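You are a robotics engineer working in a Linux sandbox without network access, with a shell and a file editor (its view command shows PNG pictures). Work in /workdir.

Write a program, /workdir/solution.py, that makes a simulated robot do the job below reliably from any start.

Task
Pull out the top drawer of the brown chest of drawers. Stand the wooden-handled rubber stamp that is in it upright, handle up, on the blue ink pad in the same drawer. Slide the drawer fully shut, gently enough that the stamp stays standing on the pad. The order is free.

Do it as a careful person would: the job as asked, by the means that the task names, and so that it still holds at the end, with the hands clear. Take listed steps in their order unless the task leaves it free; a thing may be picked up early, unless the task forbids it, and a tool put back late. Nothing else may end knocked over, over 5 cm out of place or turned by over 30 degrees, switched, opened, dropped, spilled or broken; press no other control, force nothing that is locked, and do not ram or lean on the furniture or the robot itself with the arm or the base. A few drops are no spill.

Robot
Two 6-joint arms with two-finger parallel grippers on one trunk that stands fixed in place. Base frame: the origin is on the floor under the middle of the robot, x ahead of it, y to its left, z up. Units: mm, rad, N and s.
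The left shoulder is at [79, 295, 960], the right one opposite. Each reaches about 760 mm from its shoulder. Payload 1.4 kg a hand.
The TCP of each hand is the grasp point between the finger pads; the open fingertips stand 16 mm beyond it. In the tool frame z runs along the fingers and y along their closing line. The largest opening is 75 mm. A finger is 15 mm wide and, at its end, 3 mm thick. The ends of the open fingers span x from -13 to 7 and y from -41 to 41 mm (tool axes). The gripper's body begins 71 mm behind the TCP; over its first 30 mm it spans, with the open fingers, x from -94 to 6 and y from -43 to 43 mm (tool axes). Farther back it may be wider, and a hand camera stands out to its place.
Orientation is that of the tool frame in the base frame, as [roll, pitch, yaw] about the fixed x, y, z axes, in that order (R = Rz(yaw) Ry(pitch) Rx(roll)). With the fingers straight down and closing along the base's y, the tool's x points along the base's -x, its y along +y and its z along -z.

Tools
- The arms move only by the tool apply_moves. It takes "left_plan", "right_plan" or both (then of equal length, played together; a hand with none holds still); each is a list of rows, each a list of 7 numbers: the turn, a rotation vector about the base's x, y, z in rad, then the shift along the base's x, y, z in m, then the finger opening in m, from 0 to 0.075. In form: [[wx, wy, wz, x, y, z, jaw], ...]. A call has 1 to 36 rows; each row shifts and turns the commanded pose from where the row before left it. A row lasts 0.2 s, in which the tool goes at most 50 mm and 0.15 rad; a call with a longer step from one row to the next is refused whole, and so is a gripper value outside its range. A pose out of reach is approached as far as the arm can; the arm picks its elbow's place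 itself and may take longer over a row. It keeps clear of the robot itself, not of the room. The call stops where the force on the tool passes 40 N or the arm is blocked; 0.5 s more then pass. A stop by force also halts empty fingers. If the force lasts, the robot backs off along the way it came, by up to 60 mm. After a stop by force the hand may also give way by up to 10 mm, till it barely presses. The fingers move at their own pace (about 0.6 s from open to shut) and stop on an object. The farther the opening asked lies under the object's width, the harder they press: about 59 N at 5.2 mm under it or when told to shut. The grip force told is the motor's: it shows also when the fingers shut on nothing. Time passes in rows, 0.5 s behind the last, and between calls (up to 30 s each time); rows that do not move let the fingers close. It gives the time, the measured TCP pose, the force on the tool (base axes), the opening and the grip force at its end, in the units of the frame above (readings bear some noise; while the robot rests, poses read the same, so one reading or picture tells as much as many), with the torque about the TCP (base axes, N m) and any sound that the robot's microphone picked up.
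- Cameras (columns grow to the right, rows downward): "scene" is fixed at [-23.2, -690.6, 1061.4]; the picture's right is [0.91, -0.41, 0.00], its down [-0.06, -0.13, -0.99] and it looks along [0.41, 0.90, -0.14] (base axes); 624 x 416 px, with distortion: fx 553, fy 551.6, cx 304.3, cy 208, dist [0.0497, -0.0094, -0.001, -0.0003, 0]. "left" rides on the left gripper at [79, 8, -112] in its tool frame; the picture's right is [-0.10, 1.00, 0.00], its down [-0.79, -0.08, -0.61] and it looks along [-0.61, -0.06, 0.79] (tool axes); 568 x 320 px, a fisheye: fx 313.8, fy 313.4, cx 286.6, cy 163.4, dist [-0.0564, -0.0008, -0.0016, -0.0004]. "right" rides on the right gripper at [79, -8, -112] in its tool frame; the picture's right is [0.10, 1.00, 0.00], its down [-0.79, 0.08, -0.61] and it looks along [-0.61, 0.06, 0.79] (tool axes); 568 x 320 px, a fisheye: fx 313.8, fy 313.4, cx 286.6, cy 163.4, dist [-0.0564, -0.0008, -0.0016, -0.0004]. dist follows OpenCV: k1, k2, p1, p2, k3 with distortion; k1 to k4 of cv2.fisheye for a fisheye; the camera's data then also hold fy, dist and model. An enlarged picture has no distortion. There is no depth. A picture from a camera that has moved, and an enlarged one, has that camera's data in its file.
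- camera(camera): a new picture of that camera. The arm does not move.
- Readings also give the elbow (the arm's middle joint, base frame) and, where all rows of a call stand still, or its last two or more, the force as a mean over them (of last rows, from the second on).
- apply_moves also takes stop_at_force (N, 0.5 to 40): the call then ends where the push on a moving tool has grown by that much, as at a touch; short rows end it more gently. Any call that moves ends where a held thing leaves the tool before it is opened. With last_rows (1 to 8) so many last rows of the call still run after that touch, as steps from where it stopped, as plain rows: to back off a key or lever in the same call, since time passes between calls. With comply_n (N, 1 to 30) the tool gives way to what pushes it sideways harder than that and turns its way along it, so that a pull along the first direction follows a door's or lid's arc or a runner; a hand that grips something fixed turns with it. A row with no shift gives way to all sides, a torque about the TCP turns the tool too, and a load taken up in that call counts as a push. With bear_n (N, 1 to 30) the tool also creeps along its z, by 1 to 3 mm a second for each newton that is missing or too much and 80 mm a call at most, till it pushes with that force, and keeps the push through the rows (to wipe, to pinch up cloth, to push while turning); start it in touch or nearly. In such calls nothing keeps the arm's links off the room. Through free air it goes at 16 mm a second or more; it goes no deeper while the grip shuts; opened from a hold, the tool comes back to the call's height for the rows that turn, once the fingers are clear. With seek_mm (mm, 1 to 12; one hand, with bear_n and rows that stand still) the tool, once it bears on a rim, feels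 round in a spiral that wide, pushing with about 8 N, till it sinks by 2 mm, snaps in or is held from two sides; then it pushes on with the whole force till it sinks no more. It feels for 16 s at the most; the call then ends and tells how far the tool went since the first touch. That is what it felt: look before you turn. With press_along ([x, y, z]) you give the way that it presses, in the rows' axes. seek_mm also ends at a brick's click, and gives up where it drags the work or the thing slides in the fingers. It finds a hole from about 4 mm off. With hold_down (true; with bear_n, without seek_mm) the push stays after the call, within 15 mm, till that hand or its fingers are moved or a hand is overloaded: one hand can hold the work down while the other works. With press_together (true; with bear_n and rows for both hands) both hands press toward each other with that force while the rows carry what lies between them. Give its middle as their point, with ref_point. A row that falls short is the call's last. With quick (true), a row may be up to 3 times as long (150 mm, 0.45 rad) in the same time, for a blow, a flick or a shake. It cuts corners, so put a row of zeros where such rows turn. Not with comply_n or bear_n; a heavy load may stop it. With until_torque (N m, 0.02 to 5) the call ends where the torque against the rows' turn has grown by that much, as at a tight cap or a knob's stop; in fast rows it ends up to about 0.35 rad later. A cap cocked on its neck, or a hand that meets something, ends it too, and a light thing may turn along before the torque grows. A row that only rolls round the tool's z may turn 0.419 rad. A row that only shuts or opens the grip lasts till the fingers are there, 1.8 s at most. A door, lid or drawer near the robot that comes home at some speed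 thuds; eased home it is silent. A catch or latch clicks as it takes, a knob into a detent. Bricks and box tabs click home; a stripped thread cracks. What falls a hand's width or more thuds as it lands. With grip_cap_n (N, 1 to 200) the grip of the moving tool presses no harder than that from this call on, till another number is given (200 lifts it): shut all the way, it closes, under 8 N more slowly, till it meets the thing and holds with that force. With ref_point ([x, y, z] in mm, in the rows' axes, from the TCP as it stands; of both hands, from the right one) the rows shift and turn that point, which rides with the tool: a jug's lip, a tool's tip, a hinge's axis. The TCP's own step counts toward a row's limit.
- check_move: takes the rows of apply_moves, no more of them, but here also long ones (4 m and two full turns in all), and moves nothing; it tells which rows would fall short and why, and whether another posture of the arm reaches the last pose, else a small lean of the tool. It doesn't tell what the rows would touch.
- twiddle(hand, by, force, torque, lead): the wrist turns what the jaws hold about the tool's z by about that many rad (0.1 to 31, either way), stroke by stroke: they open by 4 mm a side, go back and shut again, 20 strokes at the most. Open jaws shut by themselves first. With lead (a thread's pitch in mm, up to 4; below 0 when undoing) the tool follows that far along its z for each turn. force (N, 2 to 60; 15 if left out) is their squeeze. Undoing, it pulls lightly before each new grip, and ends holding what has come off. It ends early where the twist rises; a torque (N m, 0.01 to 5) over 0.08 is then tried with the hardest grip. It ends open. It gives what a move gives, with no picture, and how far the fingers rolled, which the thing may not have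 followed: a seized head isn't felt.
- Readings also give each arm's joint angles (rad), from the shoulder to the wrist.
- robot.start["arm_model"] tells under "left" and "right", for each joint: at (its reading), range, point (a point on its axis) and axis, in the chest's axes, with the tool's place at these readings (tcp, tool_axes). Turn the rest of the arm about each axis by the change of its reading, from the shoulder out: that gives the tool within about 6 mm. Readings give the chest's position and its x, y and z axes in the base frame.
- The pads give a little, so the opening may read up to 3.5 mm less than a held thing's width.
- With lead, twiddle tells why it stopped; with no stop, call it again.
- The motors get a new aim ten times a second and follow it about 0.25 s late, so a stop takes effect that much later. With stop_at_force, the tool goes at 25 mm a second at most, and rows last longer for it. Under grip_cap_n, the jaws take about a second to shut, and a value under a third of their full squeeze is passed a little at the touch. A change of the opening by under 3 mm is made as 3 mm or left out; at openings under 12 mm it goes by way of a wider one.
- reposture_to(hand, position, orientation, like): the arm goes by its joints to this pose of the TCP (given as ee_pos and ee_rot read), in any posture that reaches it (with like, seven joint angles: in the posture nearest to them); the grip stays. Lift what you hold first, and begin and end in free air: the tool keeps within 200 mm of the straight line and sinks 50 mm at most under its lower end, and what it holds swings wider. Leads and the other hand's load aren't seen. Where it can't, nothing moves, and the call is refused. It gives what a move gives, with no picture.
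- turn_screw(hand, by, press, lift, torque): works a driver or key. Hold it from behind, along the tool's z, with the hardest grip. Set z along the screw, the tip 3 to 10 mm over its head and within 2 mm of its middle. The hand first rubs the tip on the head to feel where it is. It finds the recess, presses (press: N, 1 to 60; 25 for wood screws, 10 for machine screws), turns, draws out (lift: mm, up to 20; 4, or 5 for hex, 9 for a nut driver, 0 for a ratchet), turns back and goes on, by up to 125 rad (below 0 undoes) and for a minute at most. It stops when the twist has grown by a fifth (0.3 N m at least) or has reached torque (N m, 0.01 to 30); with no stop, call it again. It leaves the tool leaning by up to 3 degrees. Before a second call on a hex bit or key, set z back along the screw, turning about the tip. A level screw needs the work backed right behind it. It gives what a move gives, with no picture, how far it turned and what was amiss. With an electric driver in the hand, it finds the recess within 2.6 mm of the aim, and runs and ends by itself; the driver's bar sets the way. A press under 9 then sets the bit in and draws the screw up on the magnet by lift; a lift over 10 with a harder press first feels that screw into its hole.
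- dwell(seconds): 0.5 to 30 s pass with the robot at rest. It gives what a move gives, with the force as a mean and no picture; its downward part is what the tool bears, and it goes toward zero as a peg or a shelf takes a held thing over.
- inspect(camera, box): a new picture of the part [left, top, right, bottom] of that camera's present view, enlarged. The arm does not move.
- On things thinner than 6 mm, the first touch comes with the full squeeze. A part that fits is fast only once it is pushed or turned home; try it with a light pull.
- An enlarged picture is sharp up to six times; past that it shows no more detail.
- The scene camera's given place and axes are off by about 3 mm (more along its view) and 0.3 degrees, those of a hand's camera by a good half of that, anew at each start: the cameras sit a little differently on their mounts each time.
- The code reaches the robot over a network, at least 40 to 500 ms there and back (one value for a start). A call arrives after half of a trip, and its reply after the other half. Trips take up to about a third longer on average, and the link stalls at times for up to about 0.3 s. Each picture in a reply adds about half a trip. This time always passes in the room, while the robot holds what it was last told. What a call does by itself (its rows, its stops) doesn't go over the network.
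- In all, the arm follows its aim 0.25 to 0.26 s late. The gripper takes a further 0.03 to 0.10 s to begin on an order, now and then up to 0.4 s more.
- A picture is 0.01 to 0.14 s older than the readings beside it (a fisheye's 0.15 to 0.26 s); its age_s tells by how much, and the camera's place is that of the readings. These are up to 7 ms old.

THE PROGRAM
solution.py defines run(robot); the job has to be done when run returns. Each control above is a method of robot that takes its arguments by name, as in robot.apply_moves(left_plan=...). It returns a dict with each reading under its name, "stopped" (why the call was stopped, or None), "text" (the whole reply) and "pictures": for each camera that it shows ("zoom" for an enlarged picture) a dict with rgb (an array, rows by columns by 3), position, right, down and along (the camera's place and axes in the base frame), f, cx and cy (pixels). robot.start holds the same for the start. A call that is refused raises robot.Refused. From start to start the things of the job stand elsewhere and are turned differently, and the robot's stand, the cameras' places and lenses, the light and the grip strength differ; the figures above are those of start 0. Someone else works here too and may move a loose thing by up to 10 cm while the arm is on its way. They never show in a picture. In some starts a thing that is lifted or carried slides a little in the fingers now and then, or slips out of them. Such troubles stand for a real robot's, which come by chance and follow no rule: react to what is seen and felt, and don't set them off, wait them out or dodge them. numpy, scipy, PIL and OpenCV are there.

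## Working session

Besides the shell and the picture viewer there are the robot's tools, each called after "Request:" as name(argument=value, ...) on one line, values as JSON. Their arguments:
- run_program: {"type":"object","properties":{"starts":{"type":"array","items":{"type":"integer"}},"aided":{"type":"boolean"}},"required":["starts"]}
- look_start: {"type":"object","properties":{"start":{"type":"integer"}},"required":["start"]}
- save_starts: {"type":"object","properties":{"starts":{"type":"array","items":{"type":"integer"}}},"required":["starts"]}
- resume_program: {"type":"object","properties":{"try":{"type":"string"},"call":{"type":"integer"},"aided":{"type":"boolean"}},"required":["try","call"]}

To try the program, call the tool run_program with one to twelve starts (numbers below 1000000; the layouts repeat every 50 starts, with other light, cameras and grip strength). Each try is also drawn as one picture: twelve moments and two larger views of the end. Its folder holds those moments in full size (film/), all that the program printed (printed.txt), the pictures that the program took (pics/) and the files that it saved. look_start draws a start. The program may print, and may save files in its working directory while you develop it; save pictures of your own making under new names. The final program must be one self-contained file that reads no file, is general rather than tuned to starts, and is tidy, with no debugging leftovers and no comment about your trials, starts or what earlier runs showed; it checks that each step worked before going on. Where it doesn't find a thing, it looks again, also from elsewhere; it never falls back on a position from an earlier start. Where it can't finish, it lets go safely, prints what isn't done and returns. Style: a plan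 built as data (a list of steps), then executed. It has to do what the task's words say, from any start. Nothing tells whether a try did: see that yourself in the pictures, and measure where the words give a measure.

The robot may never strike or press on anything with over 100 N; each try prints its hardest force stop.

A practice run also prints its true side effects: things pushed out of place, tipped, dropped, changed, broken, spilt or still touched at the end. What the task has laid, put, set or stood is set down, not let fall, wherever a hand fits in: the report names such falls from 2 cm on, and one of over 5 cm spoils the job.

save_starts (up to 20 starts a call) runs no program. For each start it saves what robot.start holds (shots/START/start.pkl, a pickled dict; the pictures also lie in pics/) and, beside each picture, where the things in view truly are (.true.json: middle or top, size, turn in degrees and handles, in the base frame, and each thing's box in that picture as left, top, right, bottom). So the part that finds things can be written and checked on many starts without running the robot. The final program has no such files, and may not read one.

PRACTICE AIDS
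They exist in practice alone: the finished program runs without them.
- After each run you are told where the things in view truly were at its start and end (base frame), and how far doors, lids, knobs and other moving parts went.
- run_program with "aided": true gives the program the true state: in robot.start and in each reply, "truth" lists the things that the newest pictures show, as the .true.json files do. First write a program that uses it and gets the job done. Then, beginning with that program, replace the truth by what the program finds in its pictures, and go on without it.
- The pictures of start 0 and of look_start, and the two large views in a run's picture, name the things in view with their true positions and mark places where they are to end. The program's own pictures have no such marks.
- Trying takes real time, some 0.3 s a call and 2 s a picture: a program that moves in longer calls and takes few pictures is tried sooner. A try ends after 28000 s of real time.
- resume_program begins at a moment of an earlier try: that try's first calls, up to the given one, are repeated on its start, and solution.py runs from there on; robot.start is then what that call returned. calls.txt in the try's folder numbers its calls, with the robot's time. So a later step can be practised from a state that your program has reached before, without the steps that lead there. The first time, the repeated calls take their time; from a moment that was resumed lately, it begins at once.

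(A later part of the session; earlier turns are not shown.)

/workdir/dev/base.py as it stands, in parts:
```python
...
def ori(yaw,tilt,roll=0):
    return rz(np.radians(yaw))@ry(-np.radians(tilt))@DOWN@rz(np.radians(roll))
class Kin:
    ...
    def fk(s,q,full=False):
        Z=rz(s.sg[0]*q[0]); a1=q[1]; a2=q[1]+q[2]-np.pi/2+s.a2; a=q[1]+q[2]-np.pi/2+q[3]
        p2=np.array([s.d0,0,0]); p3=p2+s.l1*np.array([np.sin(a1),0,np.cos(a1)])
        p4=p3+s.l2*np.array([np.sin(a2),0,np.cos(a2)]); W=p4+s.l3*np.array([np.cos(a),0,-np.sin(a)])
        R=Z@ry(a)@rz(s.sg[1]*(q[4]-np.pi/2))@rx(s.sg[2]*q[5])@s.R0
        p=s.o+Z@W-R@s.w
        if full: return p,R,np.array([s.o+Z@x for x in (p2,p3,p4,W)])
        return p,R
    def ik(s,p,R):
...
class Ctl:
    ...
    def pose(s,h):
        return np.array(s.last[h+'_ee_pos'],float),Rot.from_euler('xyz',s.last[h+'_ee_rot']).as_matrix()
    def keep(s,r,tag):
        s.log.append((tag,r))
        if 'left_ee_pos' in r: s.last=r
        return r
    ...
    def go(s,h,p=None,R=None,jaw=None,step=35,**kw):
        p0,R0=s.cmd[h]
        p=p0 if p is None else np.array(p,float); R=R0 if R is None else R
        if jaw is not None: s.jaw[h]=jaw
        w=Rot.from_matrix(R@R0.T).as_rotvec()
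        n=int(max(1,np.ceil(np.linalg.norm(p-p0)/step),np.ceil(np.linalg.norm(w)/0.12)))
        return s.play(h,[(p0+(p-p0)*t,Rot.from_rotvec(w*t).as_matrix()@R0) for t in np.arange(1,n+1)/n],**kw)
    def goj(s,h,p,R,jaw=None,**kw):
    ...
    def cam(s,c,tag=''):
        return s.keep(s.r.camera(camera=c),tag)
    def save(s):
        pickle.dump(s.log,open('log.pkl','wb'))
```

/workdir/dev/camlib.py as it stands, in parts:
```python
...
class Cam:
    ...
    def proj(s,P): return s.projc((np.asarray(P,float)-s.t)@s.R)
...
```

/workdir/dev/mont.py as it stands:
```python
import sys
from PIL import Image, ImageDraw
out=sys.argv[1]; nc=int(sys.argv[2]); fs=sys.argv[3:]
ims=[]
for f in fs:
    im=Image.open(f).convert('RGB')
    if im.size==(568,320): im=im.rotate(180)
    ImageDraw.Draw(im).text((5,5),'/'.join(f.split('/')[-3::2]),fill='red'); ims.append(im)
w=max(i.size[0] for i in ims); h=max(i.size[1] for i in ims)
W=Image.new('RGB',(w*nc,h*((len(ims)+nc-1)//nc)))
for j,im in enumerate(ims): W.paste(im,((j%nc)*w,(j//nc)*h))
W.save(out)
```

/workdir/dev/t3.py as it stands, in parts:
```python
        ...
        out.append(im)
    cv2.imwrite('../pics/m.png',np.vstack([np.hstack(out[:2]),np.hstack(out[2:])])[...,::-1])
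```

View /workdir/pics/m.png

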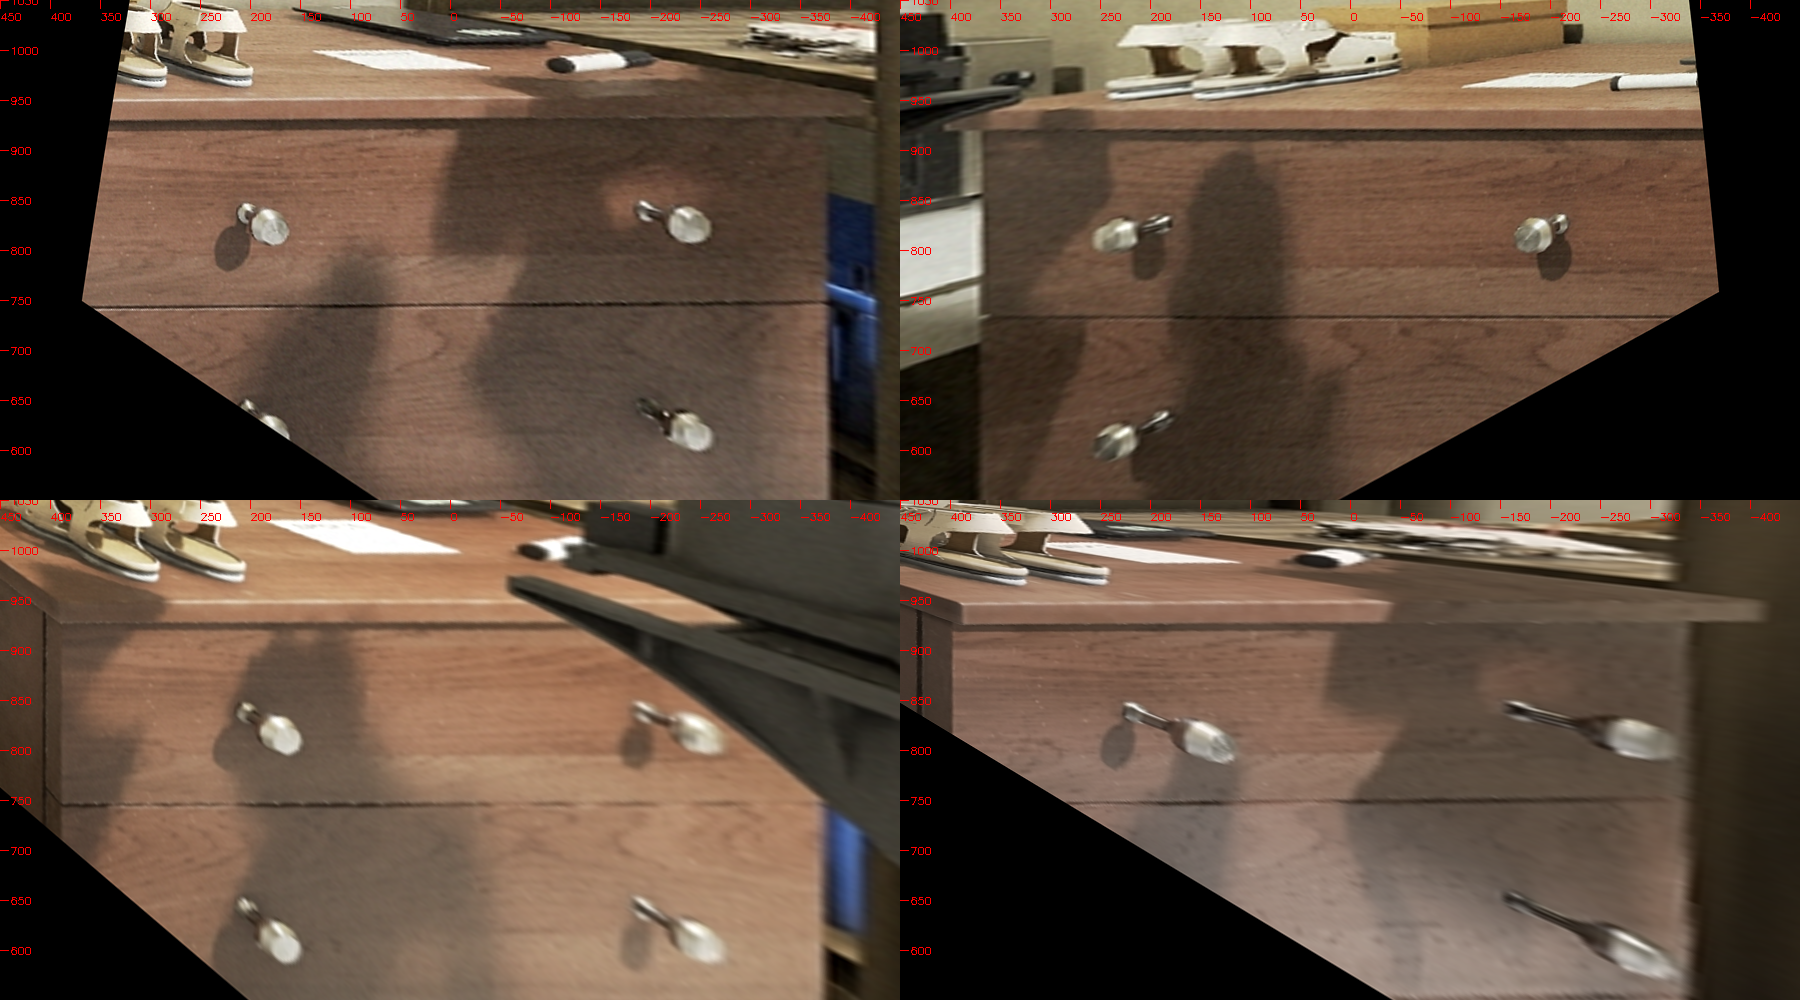

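```bash
cd /workdir; cat > dev/e3.py <<'E'
PARK=np.array([0,-0.6,1.9,1.35,np.pi/2,0])
def run(robot):
    c=Ctl(robot)
    sc=Cam(robot.start['pictures']['scene'])
    def zoom(p,half,tag):
        x,y=sc.proj(p); box=[int(x-half*1.5),int(y-half),int(x+half*1.5),int(y+half)]
        box=[max(0,box[0]),max(0,box[1]),min(624,box[2]),min(416,box[3])]
        r=robot.inspect(camera='scene',box=box); r['pose']=c.pose('left'); c.keep(r,tag)
    try:
        tr={t['name']:t for t in robot.start['truth']}
        D=tr['top chest drawer']; H=np.array(D['handles']); v=H[0]-H[1]; v/=np.linalg.norm(v); u=np.array([v[1],-v[0],0]); yaw=np.degrees(np.arctan2(u[1],u[0]))
        h='left'; k=H[0]
        c.goj('right',*c.K['right'].fk(PARK),tag='park')
        p=np.array([400,200,900.]); d=p-sc.t; a=np.degrees(np.arctan2(d[1],d[0]))
        c.goj(h,p,ori(a+90,0),tag='side'); zoom(p+[0,0,120],120,'side')
        c.goj(h,p,ori(a,0),tag='front'); zoom(p+[0,0,120],120,'front')
        c.go(h,jaw=30); zoom(p+[0,0,60],70,'front30')
        R=ori(yaw,50)
        zoom(k+[0,0,40],70,'knob')
        c.goj(h,k-110*u+[0,0,10],R,tag='pre',jaw=75)
        c.go(h,k-2*u+[0,0,-4],R,tag='at',step=15)
        c.go(h,jaw=0,tag='grip')
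        zoom(k+[0,0,40],70,'grip')
        c.go(h,k-(180+2)*u+[0,0,-4],R,tag='pull',step=10)
        m,M=c.pose(h)
        c.go(h,m,R,tag='relax',step=10)
        c.go(h,jaw=60,tag='open')
        c.go(h,m-25*u+[0,0,30],R,tag='back')
        c.go(h,m-25*u+[0,0,160],R,tag='up',jaw=75)
        r=c.cam('scene'); print(r['truth'][0])
        zoom(H.mean(0)+v*375-140*u+[0,0,60],70,'corner')
        zoom(H.mean(0)+v*375-70*u+[0,0,20],110,'corner2')
    finally: c.save()
E
cat dev/base.py dev/camlib.py dev/e3.py > solution.py
```

```text
(no output)
```

Request:
run_program(starts=[3], aided=true)

```text
start 3: the program ran to its end; ended at 29 s after 20 calls; force stops 0; side effects: none; picture: runs/006_start3/film.png
truly, at the start (base frame, mm): top chest drawer middle [755.0, -50.0, 810.0], slid to 0.0 (shut 0.0, open 343.0); heel strap middle [650.0, 230.0, 1015.0], turned to 0.0 degrees (shut 0.0, open 150.0); heel strap middle [650.0, 140.0, 1015.0], turned to 0.0 degrees (shut 0.0, open 150.0); right finished sandal middle [701.0, 229.0, 991.0], turned 0.0 degrees; left finished sandal middle [701.0, 141.0, 991.0], turned 0.0 degrees
truly, at the end (base frame, mm): top chest drawer middle [601.0, -50.0, 810.0], slid to 153.9 (shut 0.0, open 343.0); size stamp middle [682.0, 49.0, 808.0], turned 52.0 degrees; ink pad middle [688.0, 180.0, 777.0], turned -11.0 degrees; heel strap middle [650.0, 140.0, 1015.0], turned to 0.0 degrees (shut 0.0, open 150.0); heel strap middle [650.0, 230.0, 1015.0], turned to 0.0 degrees (shut 0.0, open 150.0); left finished sandal middle [701.0, 141.0, 991.0], turned 0.0 degrees; right finished sandal middle [701.0, 229.0, 991.0], turned 0.0 degrees; tape measure middle [575.0, -142.0, 803.0], turned -70.0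 degrees; index card middle [720.0, -130.0, 951.0], turned -90.0 degrees
truly, parts that move: top chest drawer slides from 0 (shut) to 343 (open) mm: 0 at the start, 0 to 153.9 on the way, 153.9 at the end; heel strap turns from 0 (shut) to 150 (open) degrees: 0 at the start, 0 to 0 on the way, 0 at the end; heel strap turns from 0 (shut) to 150 (open) degrees: 0 at the start, 0 to 0 on the way, 0 at the end; second chest drawer slides from 0 (shut) to 343 (open) mm: 0 at the start, 0 to 0 on the way, 0 at the end
park right t 2.5 cmd [ 225.53 -299.95 1068.52] err [ 2.07  2.35 -0.02] rot [ 0.08 -0.37 -0.05] F [1.2, -0.7, 4.5] w 74.9 0.0 stop None []
side left t 4.0 cmd [400. 200. 900.] err [-1.9  0.3  3.3] rot [-0.31 -0.46  0.35] F [-9.7, 1.2, -1.2] w 74.9 0.1 stop None []
front left t 7.6 cmd [400. 200. 900.] err [-0.6  0.4 -2.6] rot [0.16 0.76 0.34] F [4.8, -2.2, -0.3] w 74.9 0.1 stop None []
 left t 9.2 cmd [400. 200. 900.] err [-1.7  0.5 -2.8] rot [0.13 0.59 0.23] F [1.5, 0.5, -0.9] w 30.4 0.2 stop None []
pre left t 14.1 cmd [475. 151. 841.] err [-0.5  0.2 -4.5] rot [ 0.21  0.67 -0.36] F [3.3, -0.8, -0.4] w 74.9 0.1 stop None []
at left t 16.5 cmd [583. 151. 827.] err [-8.1  1.1  0.9] rot [0.21 0.44 0.22] F [-13.5, 2.8, 2.6] w 74.9 0.0 stop None []
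grip left t 17.9 cmd [583. 151. 827.] err [-6.5 -3.7  0.6] rot [-0.13  0.5   0.05] F [-7.6, 0.1, 3.1] w 33.5 56.0 stop None []
pull left t 22.9 cmd [403. 151. 827.] err [16.9 -8.6  1.9] rot [-2.02 -2.46 -0.48] F [20.2, -6.5, -11.6] w 33.5 55.9 stop None []
relax left t 24.0 cmd [419.9 142.4 828.9] err [ 0.3  0.2 -1.2] rot [-1.23 -0.32 -0.18] F [-1.2, 4.9, -0.3] w 33.9 56.0 stop None []
open left t 25.2 cmd [419.9 142.4 828.9] err [ 0.2  0.6 -1.1] rot [-0.98 -0.03 -0.04] F [-1.3, 2.0, -1.7] w 59.7 0.0 stop None []
back left t 26.4 cmd [394.9 142.4 858.9] err [ 2.6 -1.1 -1.1] rot [-0.32 -0.02 -0.4 ] F [4.0, -2.3, -2.3] w 59.7 0.1 stop None []
up left t 28.0 cmd [394.9 142.4 988.9] err [-1.6  0.6 -4.8] rot [ 0.51  0.61 -0.18] F [0.1, 2.2, -2.7] w 74.9 0.0 stop None []
{'name': 'top chest drawer', 'centre': [601.0, -50.0, 810.0], 'handles': [[431.0, 151.0, 831.0], [431.0, -251.0, 831.0]], 'moves': 'slides', 'axis': [-1.0, 0.0, 0.0], 'now': 153.9, 'shut_open': [0.0, 343.0]}
```

```bash
cd /workdir; cat > dev/t4.py <<'E'
from camlib import *
import pickle
L=pickle.load(open('../runs/006_start3/log.pkl','rb'))
out=[]
def rect(c,O,ea,eb,ar,br,s=3):
    a,b=np.meshgrid(np.arange(ar[0],ar[1],np.sign(ar[1]-ar[0])/s),np.arange(br[0],br[1],np.sign(br[1]-br[0])/s))
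    P=O+a[...,None]*ea+b[...,None]*eb
    im=cv2.remap(c.rgb,c.proj(P).astype('f4'),None,cv2.INTER_LINEAR)
    im=(255*(im/255.)**0.7).astype('u1')
    for x in range(-400,1200,20):
        j=int((x-ar[0])*np.sign(ar[1]-ar[0])*s)
        if 0<=j<im.shape[1]: im[::4,j]=(255,0,0); cv2.putText(im,str(x),(j,12),0,.35,(0,0,255))
        j=int((x-br[0])*np.sign(br[1]-br[0])*s)
        if 0<=j<im.shape[0]: im[j,::4]=(255,0,0); cv2.putText(im,str(x),(2,j),0,.35,(0,0,255))
    return im
for tag,r in L:
    if 'zoom' in r.get('pictures',{}):
        c=Cam(r['pictures']['zoom']); p,R=r['pose']
        if tag=='side': out.append(rect(c,p,R[:,0],R[:,2],(-150,120),(-300,30),2))
        if tag in('front','front30'): out.append(rect(c,p,R[:,1],R[:,2],(-135,135),(-300,30),2))
        if tag in('knob','grip'): out.append(rect(c,np.array([585,151,0]),np.array([1,0,0]),np.array([0,0,1]),(80,-190),(1060,730),2))
        if tag=='corner2': out.append(rect(c,np.array([431,325,0]),np.array([1,0,0]),np.array([0,0,1]),(220,-50),(1030,700),2))
cv2.imwrite('../pics/m.png',np.vstack([np.hstack(out[:3]),np.hstack(out[3:])])[...,::-1])
E
cd dev; python3 t4.py
```

```text
(no output)
```

View /workdir/pics/m.png

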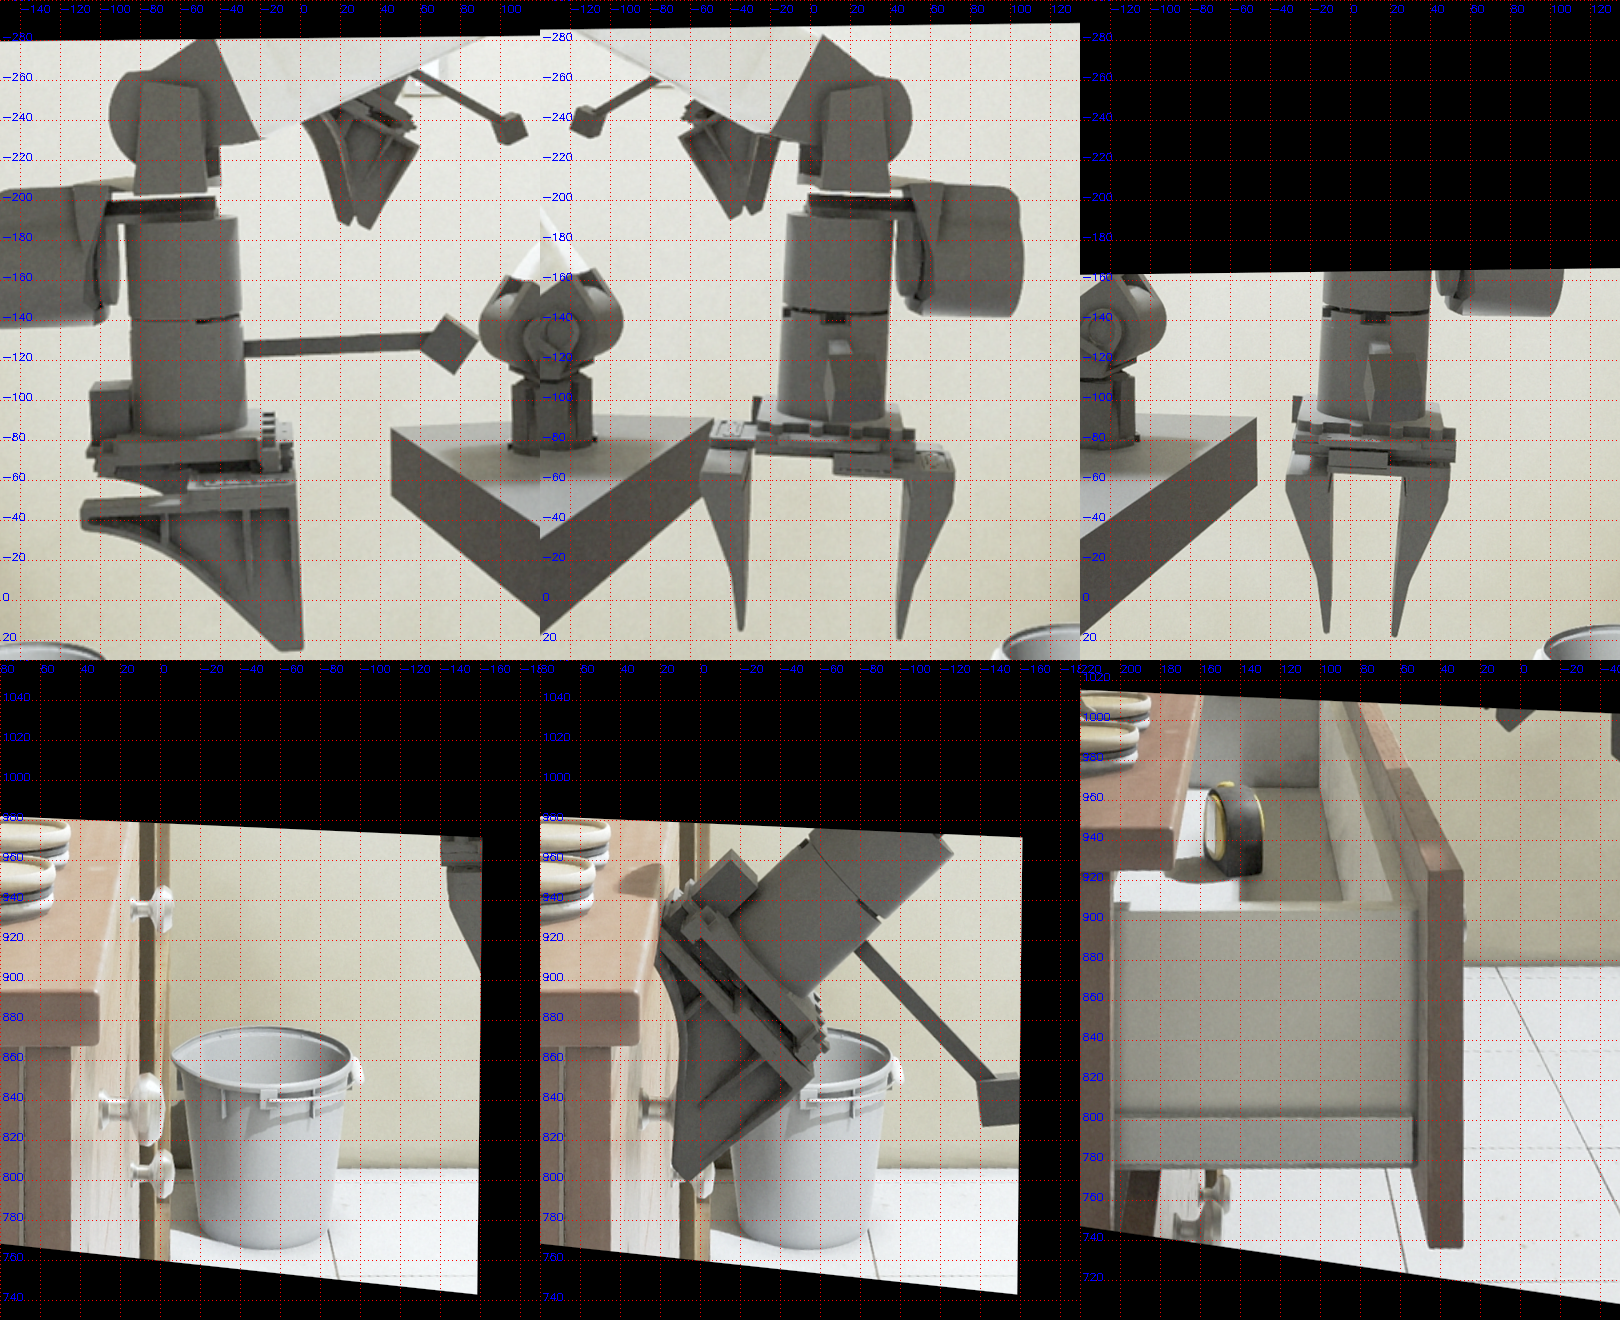

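```bash
cd /workdir; cat > dev/e4.py <<'E'
CAM={'left':np.array([79,8,-112.]),'right':np.array([79,-8,-112.])}
PARK=np.array([0,-0.6,1.9,1.35,np.pi/2,0])
def run(robot):
    c=Ctl(robot)
    try:
        tr={t['name']:t for t in robot.start['truth']}
        D=tr['top chest drawer']; H=np.array(D['handles']); v=H[0]-H[1]; v/=np.linalg.norm(v); u=np.array([v[1],-v[0],0]); yaw=np.degrees(np.arctan2(u[1],u[0]))
        O=H.mean(0)
        for h,sg in (('left',1),('right',-1)):
            c.goj(h,[300,sg*250,1000],ori(-sg*15,28),tag='survey'); c.cam(h,'survey')
        best=None
        for h in c.K:
            for k in H:
                R=ori(yaw,64); far=-1; mm=9
                for d in range(0,181,10):
                    p=k-d*u; q,m=c.K[h].ik(p,R)
                    if m<0.08 or (p+R@CAM[h])[0]<200: break
                    far=d; mm=min(m,mm)
                if best is None or (far,mm)>best[0]: best=((far,mm),h,k,R)
        (far,mm),h,k,R=best; print(best[:3])
        o='left' if h=='right' else 'right'
        c.goj(o,*c.K[o].fk(PARK),tag='park')
        c.goj(h,k-110*u+[0,0,20],R,tag='pre')
        c.cam(h,'knob')
        c.go(h,k-45*u,R,tag='pre2')
        c.cam(h,'knob')
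        c.go(h,k-0*u+[0,0,-2],R,tag='at',step=15)
        c.go(h,jaw=0,tag='grip')
        c.cam(h,'grip')
        c.go(h,k-far*u+[0,0,-2],R,tag='pull',step=10)
        m,M=c.pose(h)
        c.go(h,m,R,tag='relax',step=10)
        c.go(h,jaw=70,tag='open')
        r=c.cam(h,'pulled'); now=[t for t in r['truth'] if t['name']=='top chest drawer'][0]['now']
        c.go(h,m-5*u+[0,0,60],R,tag='back')
        c.go(h,m-15*u+[0,0,170],ori(yaw,45),tag='up',jaw=75)
        # largest opening that keeps off the slab
        dmax=0
        for d in range(0,341,5):
            P=np.array([O+(25-d)*u+s*v for s in np.linspace(-380,380,60)]+[O-d*u-8*u+s*v for s in (-201,201)])
            if np.any((P[:,0]<166+15)&(abs(P[:,1])<433+15)): break
            dmax=d
        cands=[]
        for s in range(-280,281,20):
            for yw in (-90,90):
                R=ori(yaw+yw,0)
                ms=[c.K[h].ik(O+(42-d)*u+s*v+[0,0,z],R)[1] for d in np.linspace(now,dmax+45,6) for z in (60,130)]
                if abs(abs(s)-201)>50: cands.append((min(min(ms),0.25)-abs(s)/2000,s,R))
        m,s,R=max(cands,key=lambda a:a[0]); print('hook',m,s,dmax)
        c.goj(h,O+(42-now)*u+s*v+[0,0,140],R,tag='above',jaw=66)
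        c.cam(h,'above')
        c.go(h,O+(42-now)*u+s*v+[0,0,60],R,tag='down',step=20)
        c.go(h,O+(25-dmax)*u+s*v+[0,0,60],R,tag='pull2',step=10)
        m,M=c.pose(h); lag=(m-c.cmd[h][0])@u
        c.go(h,c.cmd[h][0]-lag*u,R,tag='pull3',step=6)
        m,M=c.pose(h)
        c.go(h,m+14*u,R,tag='relax',step=10)
        c.go(h,m+14*u+[0,0,80],R,tag='up',jaw=75)
        seen={}
        for hh in [h,o]:
            for side in ([230,80,-70] if hh=='left' else [-230,-80,70]):
                cands=[]
                tgt=O-(dmax/2-30)*u+v*side
                for z in [1120,1150,1180]:
                    for yw in range(-180,180,10):
                        for tilt in [-38,-30,-20]:
                            R=ori(yw,tilt); p=np.array([*tgt[:2],z])-R@CAM[hh]
                            q,m=c.K[hh].ik(p,R)
                            if m>0.08 and abs(yw)<130: cands.append((z-tilt*3+m*50,p,R))
                if not cands: continue
                _,p,R=max(cands,key=lambda a:a[0])
                c.goj(hh,p,R,tag='view')
                r=c.cam(hh,'view'); seen.update({t['name']:t for t in r['truth']})
            c.goj(hh,*c.K[hh].fk(PARK),tag='park')
        now=seen['top chest drawer']['now']; print('now',now,'dmax',dmax)
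        O=H.mean(0)-now*u
        for n,t in seen.items():
            if t['centre'][2]<900 and 'size' in t:
                d=np.array(t['centre'])-O
                print('THING',n,'u,v',round(d@u),round(d@v),'z',t['foot_top_z'],t['size'],'yaw',round(t['yaw']-yaw),'tilt',t['tilt'])
    finally: c.save()
E
cat > dev/quiet.py <<'E'
import builtins
_out=open('out.txt','w')
def print(*a,**k):
    builtins.print(*a,file=_out,flush=True)
E
cat dev/quiet.py dev/base.py dev/camlib.py dev/e4.py > solution.py
```

```text
(no output)
```

Request:
run_program(starts=[5,13], aided=true)

```text
start 5: the program crashed; ended at 23 s after 18 calls; force stops 0; side effects: none; picture: runs/007_start5/film.png
truly, at the start (base frame, mm): top chest drawer middle [710.0, -215.0, 810.0], slid to 0.0 (shut 0.0, open 343.0); marker pen middle [467.0, -354.0, 959.0], turned -125.0 degrees; index card middle [629.0, -247.0, 951.0], turned -135.0 degrees; kitchen scale tare button middle [494.0, -473.0, 969.0], slid to -0.0 (shut 0.0, open 2.0)
truly, at the end (base frame, mm): top chest drawer middle [594.0, -99.0, 810.0], slid to 165.0 (shut 0.0, open 343.0); size stamp middle [667.0, -285.0, 808.0], turned -125.0 degrees; ink pad middle [752.0, -91.0, 777.0], turned 98.0 degrees; marker pen middle [467.0, -354.0, 959.0], turned -125.0 degrees; kitchen scale tare button middle [494.0, -473.0, 969.0], slid to -0.0 (shut 0.0, open 2.0); index card middle [629.0, -247.0, 951.0], turned -135.0 degrees; bundle of vamps middle [223.0, -676.0, 964.0], turned -45.0 degrees; tape measure middle [536.0, -395.0, 803.0], turned -115.0 degrees; kitchen scale middle [594.0, -495.0, 959.0], turned -135.0 degrees
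truly, parts that move: top chest drawer slides from 0 (shut) to 343 (open) mm: 0 at the start, 0 to 165 on the way, 165 at the end; kitchen scale tare button slides from 0 (shut) to 2 (open) mm: -0 at the start, -0 to -0 on the way, -0 at the end; second chest drawer slides from 0 (shut) to 343 (open) mm: 0 at the start, 0 to 0 on the way, 0 at the end; heel strap turns from 0 (shut) to 150 (open) degrees: 0 at the start, 0 to 0 on the way, 0 at the end
Traceback (most recent call last):
  File "solution.py", line 181, in run
    c.goj(h,O+(42-now)*u+s*v+[0,0,140],R,tag='above',jaw=66)
    ~~~~~^^^^^^^^^^^^^^^^^^^^^^^^^^^^^^^^^^^^^^^^^^^^^^^^^^^
  File "solution.py", line 89, in goj
    assert m>0,(m,q1)
           ^^^
AssertionError: (-1.0, None)

start 13: the program ran to its end; ended at 63 s after 37 calls; force stops 0; side effects: none; picture: runs/007_start13/film.png
truly, at the start (base frame, mm): top chest drawer middle [705.0, -100.0, 810.0], slid to 0.0 (shut 0.0, open 343.0); heel strap middle [600.0, 180.0, 1015.0], turned to 0.0 degrees (shut 0.0, open 150.0); heel strap middle [600.0, 90.0, 1015.0], turned to 0.0 degrees (shut 0.0, open 150.0); right finished sandal middle [651.0, 179.0, 991.0], turned 0.0 degrees; left finished sandal middle [651.0, 91.0, 991.0], turned 0.0 degrees; index card middle [670.0, -180.0, 951.0], turned -90.0 degrees
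truly, at the end (base frame, mm): top chest drawer middle [396.0, -100.0, 810.0], slid to 308.5 (shut 0.0, open 343.0); size stamp middle [432.0, -139.0, 808.0], turned 158.0 degrees; ink pad middle [479.0, 90.0, 777.0], turned 75.0 degrees; tape measure middle [494.0, -350.0, 803.0], turned -70.0 degrees; heel strap middle [600.0, 180.0, 1015.0], turned to 0.0 degrees (shut 0.0, open 150.0); marker pen middle [630.0, -370.0, 959.0], turned -80.0 degrees; heel strap middle [600.0, 90.0, 1015.0], turned to 0.0 degrees (shut 0.0, open 150.0)
truly, parts that move: top chest drawer slides from 0 (shut) to 343 (open) mm: 0 at the start, 0 to 308.5 on the way, 308.5 at the end; heel strap turns from 0 (shut) to 150 (open) degrees: 0 at the start, 0 to 0 on the way, 0 at the end; heel strap turns from 0 (shut) to 150 (open) degrees: 0 at the start, 0 to 0 on the way, 0 at the end; second chest drawer slides from 0 (shut) to 343 (open) mm: 0 at the start, 0 to 0 on the way, 0 at the end; kitchen scale tare button slides from 0 (shut) to 2 (open) mm: -0 at the start, -0 to -0 on the way, -0 at the end
```

```bash
cd /workdir; cut -c1-260 runs/007_start5/out.txt | grep -v "^view\|^park\|^survey"; cut -c1-260 runs/007_start13/out.txt| grep -v "^view\|^park\|^survey"; python3 dev/mont.py pics/m.png 3 $(ls runs/007_start13/pics/0*.png | grep -v /000)
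```

```text
((180, np.float64(0.7838002817296277)), 'left', array([ 448., -238.,  831.]))
pre left t 8.4 cmd [ 370.22 -160.22  851.  ] err [-2.92  2.42  0.5 ] rot [ 0.38  0.18 -0.12] F [-3.2, 5.7, 2.6] w 75.0 0.0 stop None []
pre2 left t 9.9 cmd [ 416.18 -206.18  831.  ] err [-1.18 -3.32  4.4 ] rot [-0.67 -0.3   0.07] F [-6.0, 7.8, 2.1] w 75.0 0.0 stop None []
at left t 11.6 cmd [ 448. -238.  829.] err [-2.3 -1.8  6.8] rot [-0.7  -0.27  0.14] F [-4.9, 6.6, 1.2] w 75.0 0.0 stop None []
grip left t 12.9 cmd [ 448. -238.  829.] err [-10.4  -8.5   7.2] rot [-1.14  0.32 -1.76] F [-5.4, 3.8, 1.0] w 33.5 50.6 stop None []
pull left t 17.4 cmd [ 320.72 -110.72  829.  ] err [ -1.62 -19.98   6.3 ] rot [-2.95 -0.64 -2.32] F [7.0, -17.5, -5.3] w 33.8 50.3 stop None []
relax left t 18.7 cmd [ 319.1 -130.7  835.3] err [-1.7 -2.2 -0.6] rot [-1.01  0.28 -2.01] F [2.7, 2.1, -0.3] w 33.8 51.3 stop None []
open left t 19.9 cmd [ 319.1 -130.7  835.3] err [ 0.9  2.3 -2.4] rot [ 0.02 -0.18 -0.41] F [1.2, 0.6, -1.0] w 69.8 0.1 stop None []
back left t 21.3 cmd [ 315.56 -127.16  895.3 ] err [ 2.04  5.76 -6.9 ] rot [ 0.67  0.14 -0.41] F [1.9, 0.2, -2.9] w 69.8 0.0 stop None []
up left t 22.7 cmd [ 308.49 -120.09 1005.3 ] err [ 0.11 -0.31  3.6 ] rot [-0.48 -0.38 -0.25] F [-3.8, 6.8, -3.4] w 74.8 0.1 stop None []
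hook -1.0 0 220
((180, np.float64(0.5546552720877362)), 'right', array([535., 101., 831.]))
pre right t 8.4 cmd [425. 101. 851.] err [-0.1 -0.6  1. ] rot [-0.35  0.51  0.48] F [-3.5, -8.5, 1.6] w 75.0 0.0 stop None []
pre2 right t 9.8 cmd [490. 101. 831.] err [-2.3 -3.3  3.1] rot [-0.34  0.17 -0.21] F [-5.2, -6.7, 0.6] w 75.0 0.1 stop None []
at right t 11.5 cmd [535. 101. 829.] err [-1.7  0.3  5.3] rot [ 0.31 -0.4  -0.13] F [-5.2, -6.1, 1.2] w 75.0 0.2 stop None []
grip right t 13.3 cmd [535. 101. 829.] err [-1.8 -5.4  2.8] rot [-1.14 -0.13 -0.77] F [-3.3, -3.5, 1.5] w 34.0 52.6 stop None []
pull right t 17.8 cmd [355. 101. 829.] err [29.4 -5.5  4.1] rot [ 2.23 -1.87 -2.59] F [14.5, 3.0, -0.7] w 34.2 52.4 stop None []
relax right t 19.3 cmd [384.4  95.5 833.1] err [ 3.5 -1.3 -0.8] rot [ 2.   -1.61 -2.59] F [-0.1, 3.7, 0.7] w 34.0 52.6 stop None []
open right t 20.4 cmd [384.4  95.5 833.1] err [ 0.6 -1.4 -4.6] rot [ 0.09 -0.23 -0.82] F [1.0, 3.0, -2.4] w 70.1 0.0 stop None []
back right t 21.7 cmd [379.4  95.5 893.1] err [-1.3 -3.8 -8.7] rot [-0.93  0.27 -0.07] F [1.0, -1.3, -3.6] w 70.1 0.0 stop None []
up right t 23.3 cmd [ 369.4   95.5 1003.1] err [0.3 1.  4.7] rot [ 0.15 -1.01  0.35] F [0.4, 1.9, 2.0] w 75.0 0.0 stop None []
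hook 0.12062251856098333 -140 340
above right t 27.3 cmd [ 432.9 -240.   971. ] err [ 1.3  0.7 -3.9] rot [-0.29 -0.03 -0.18] F [3.0, 1.4, 0.4] w 65.9 0.0 stop None []
down right t 29.0 cmd [ 432.9 -240.   891. ] err [1.  1.2 5.3] rot [-0.12 -1.01 -0.13] F [1.5, 0.3, 3.2] w 65.9 0.0 stop None []
pull2 right t 34.1 cmd [ 220. -240.  891.] err [71.8 12.4 22.9] rot [  1.47 -17.9    0.81] F [13.8, -2.3, 2.3] w 67.2 6.4 stop None []
pull3 right t 36.8 cmd [ 148.2 -240.   891. ] err [85.1  9.2 23.5] rot [  0.13 -18.31   0.78] F [14.5, -4.8, 7.3] w 67.4 7.4 stop None [('right hand out of reach, approached as far as the arm can', "row 10 (row 10: the arm would meet the robot's body; short by
relax right t 38.2 cmd [ 247.3 -230.8  914.5] err [-11.8   3.4  -8.9] rot [1.44 3.04 1.92] F [-0.1, 2.7, 17.9] w 66.4 1.5 stop None []
up right t 39.4 cmd [ 247.3 -230.8  994.5] err [-61.3 -10.2 -28. ] rot [-0.32 16.59  0.17] F [-0.3, -1.2, -2.4] w 75.0 0.0 stop None []
now 308.5 dmax 340
THING size stamp u,v 206 -39 z [769.0, 847.0] [62.0, 30.0, 78.0] yaw 158 tilt 0
THING ink pad u,v 252 190 z [769.0, 785.0] [110.0, 144.0, 16.0] yaw 75 tilt 0
THING tape measure u,v 268 -250 z [769.0, 836.0] [72.0, 32.0, 67.0] yaw -70 tilt 1
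```

View /workdir/pics/m.png

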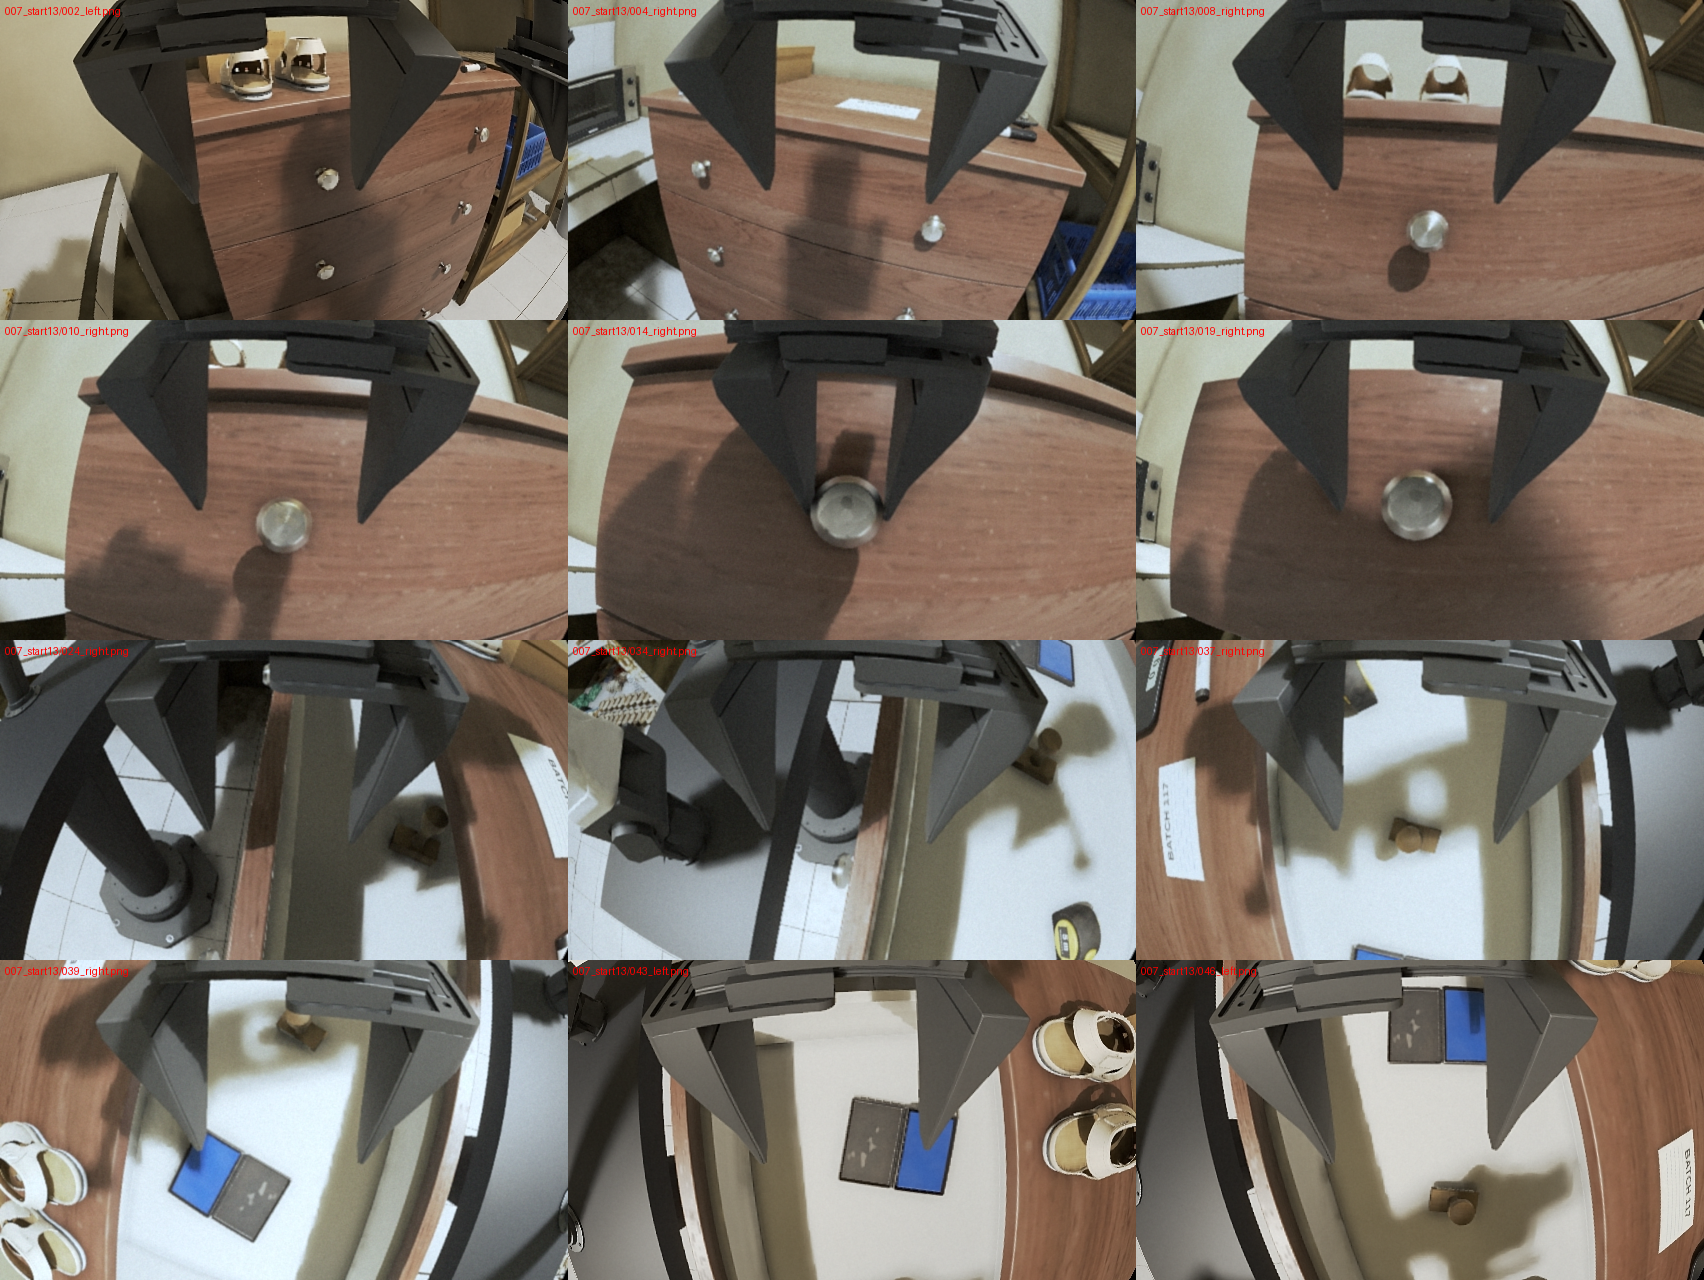

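```bash
cd /workdir; python3 - <<'E'
s=open('dev/e4.py').read()
a=s.index("        # largest opening"); b=s.index("        now=seen['top chest drawer']")
s=s[:a]+'''        seen={}; dmax=0
        for hh in [h,o]:
            if hh==o and 'size stamp' in seen and 'ink pad' in seen: break
            for side in ([200,0,-200] if hh=='left' else [-200,0,200]):
                cands=[]
                for z in [990,1010,1030]:
                    for yw in (0,-20,20,-40,40):
                        for tilt in [0,10,20]:
                            R=ori(yaw+yw,tilt); p=O+(130-now)*u+v*side; p[2]=z
                            q,m=c.K[hh].ik(p,R)
                            if m>0.08: cands.append((z-tilt*3-abs(yw),p,R))
                if not cands: continue
                _,p,R=max(cands,key=lambda a:a[0])
                c.goj(hh,p,R,tag='view')
                r=c.cam(hh,'view'); seen.update({t['name']:t for t in r['truth']})
            c.goj(hh,*c.K[hh].fk(PARK),tag='park')
'''+s[b:]
s=s.replace("range(0,181,10)","range(0,231,10)")
open('dev/e5.py','w').write(s)
E
cat dev/quiet.py dev/base.py dev/camlib.py dev/e5.py > solution.py
```

```text
(no output)
```

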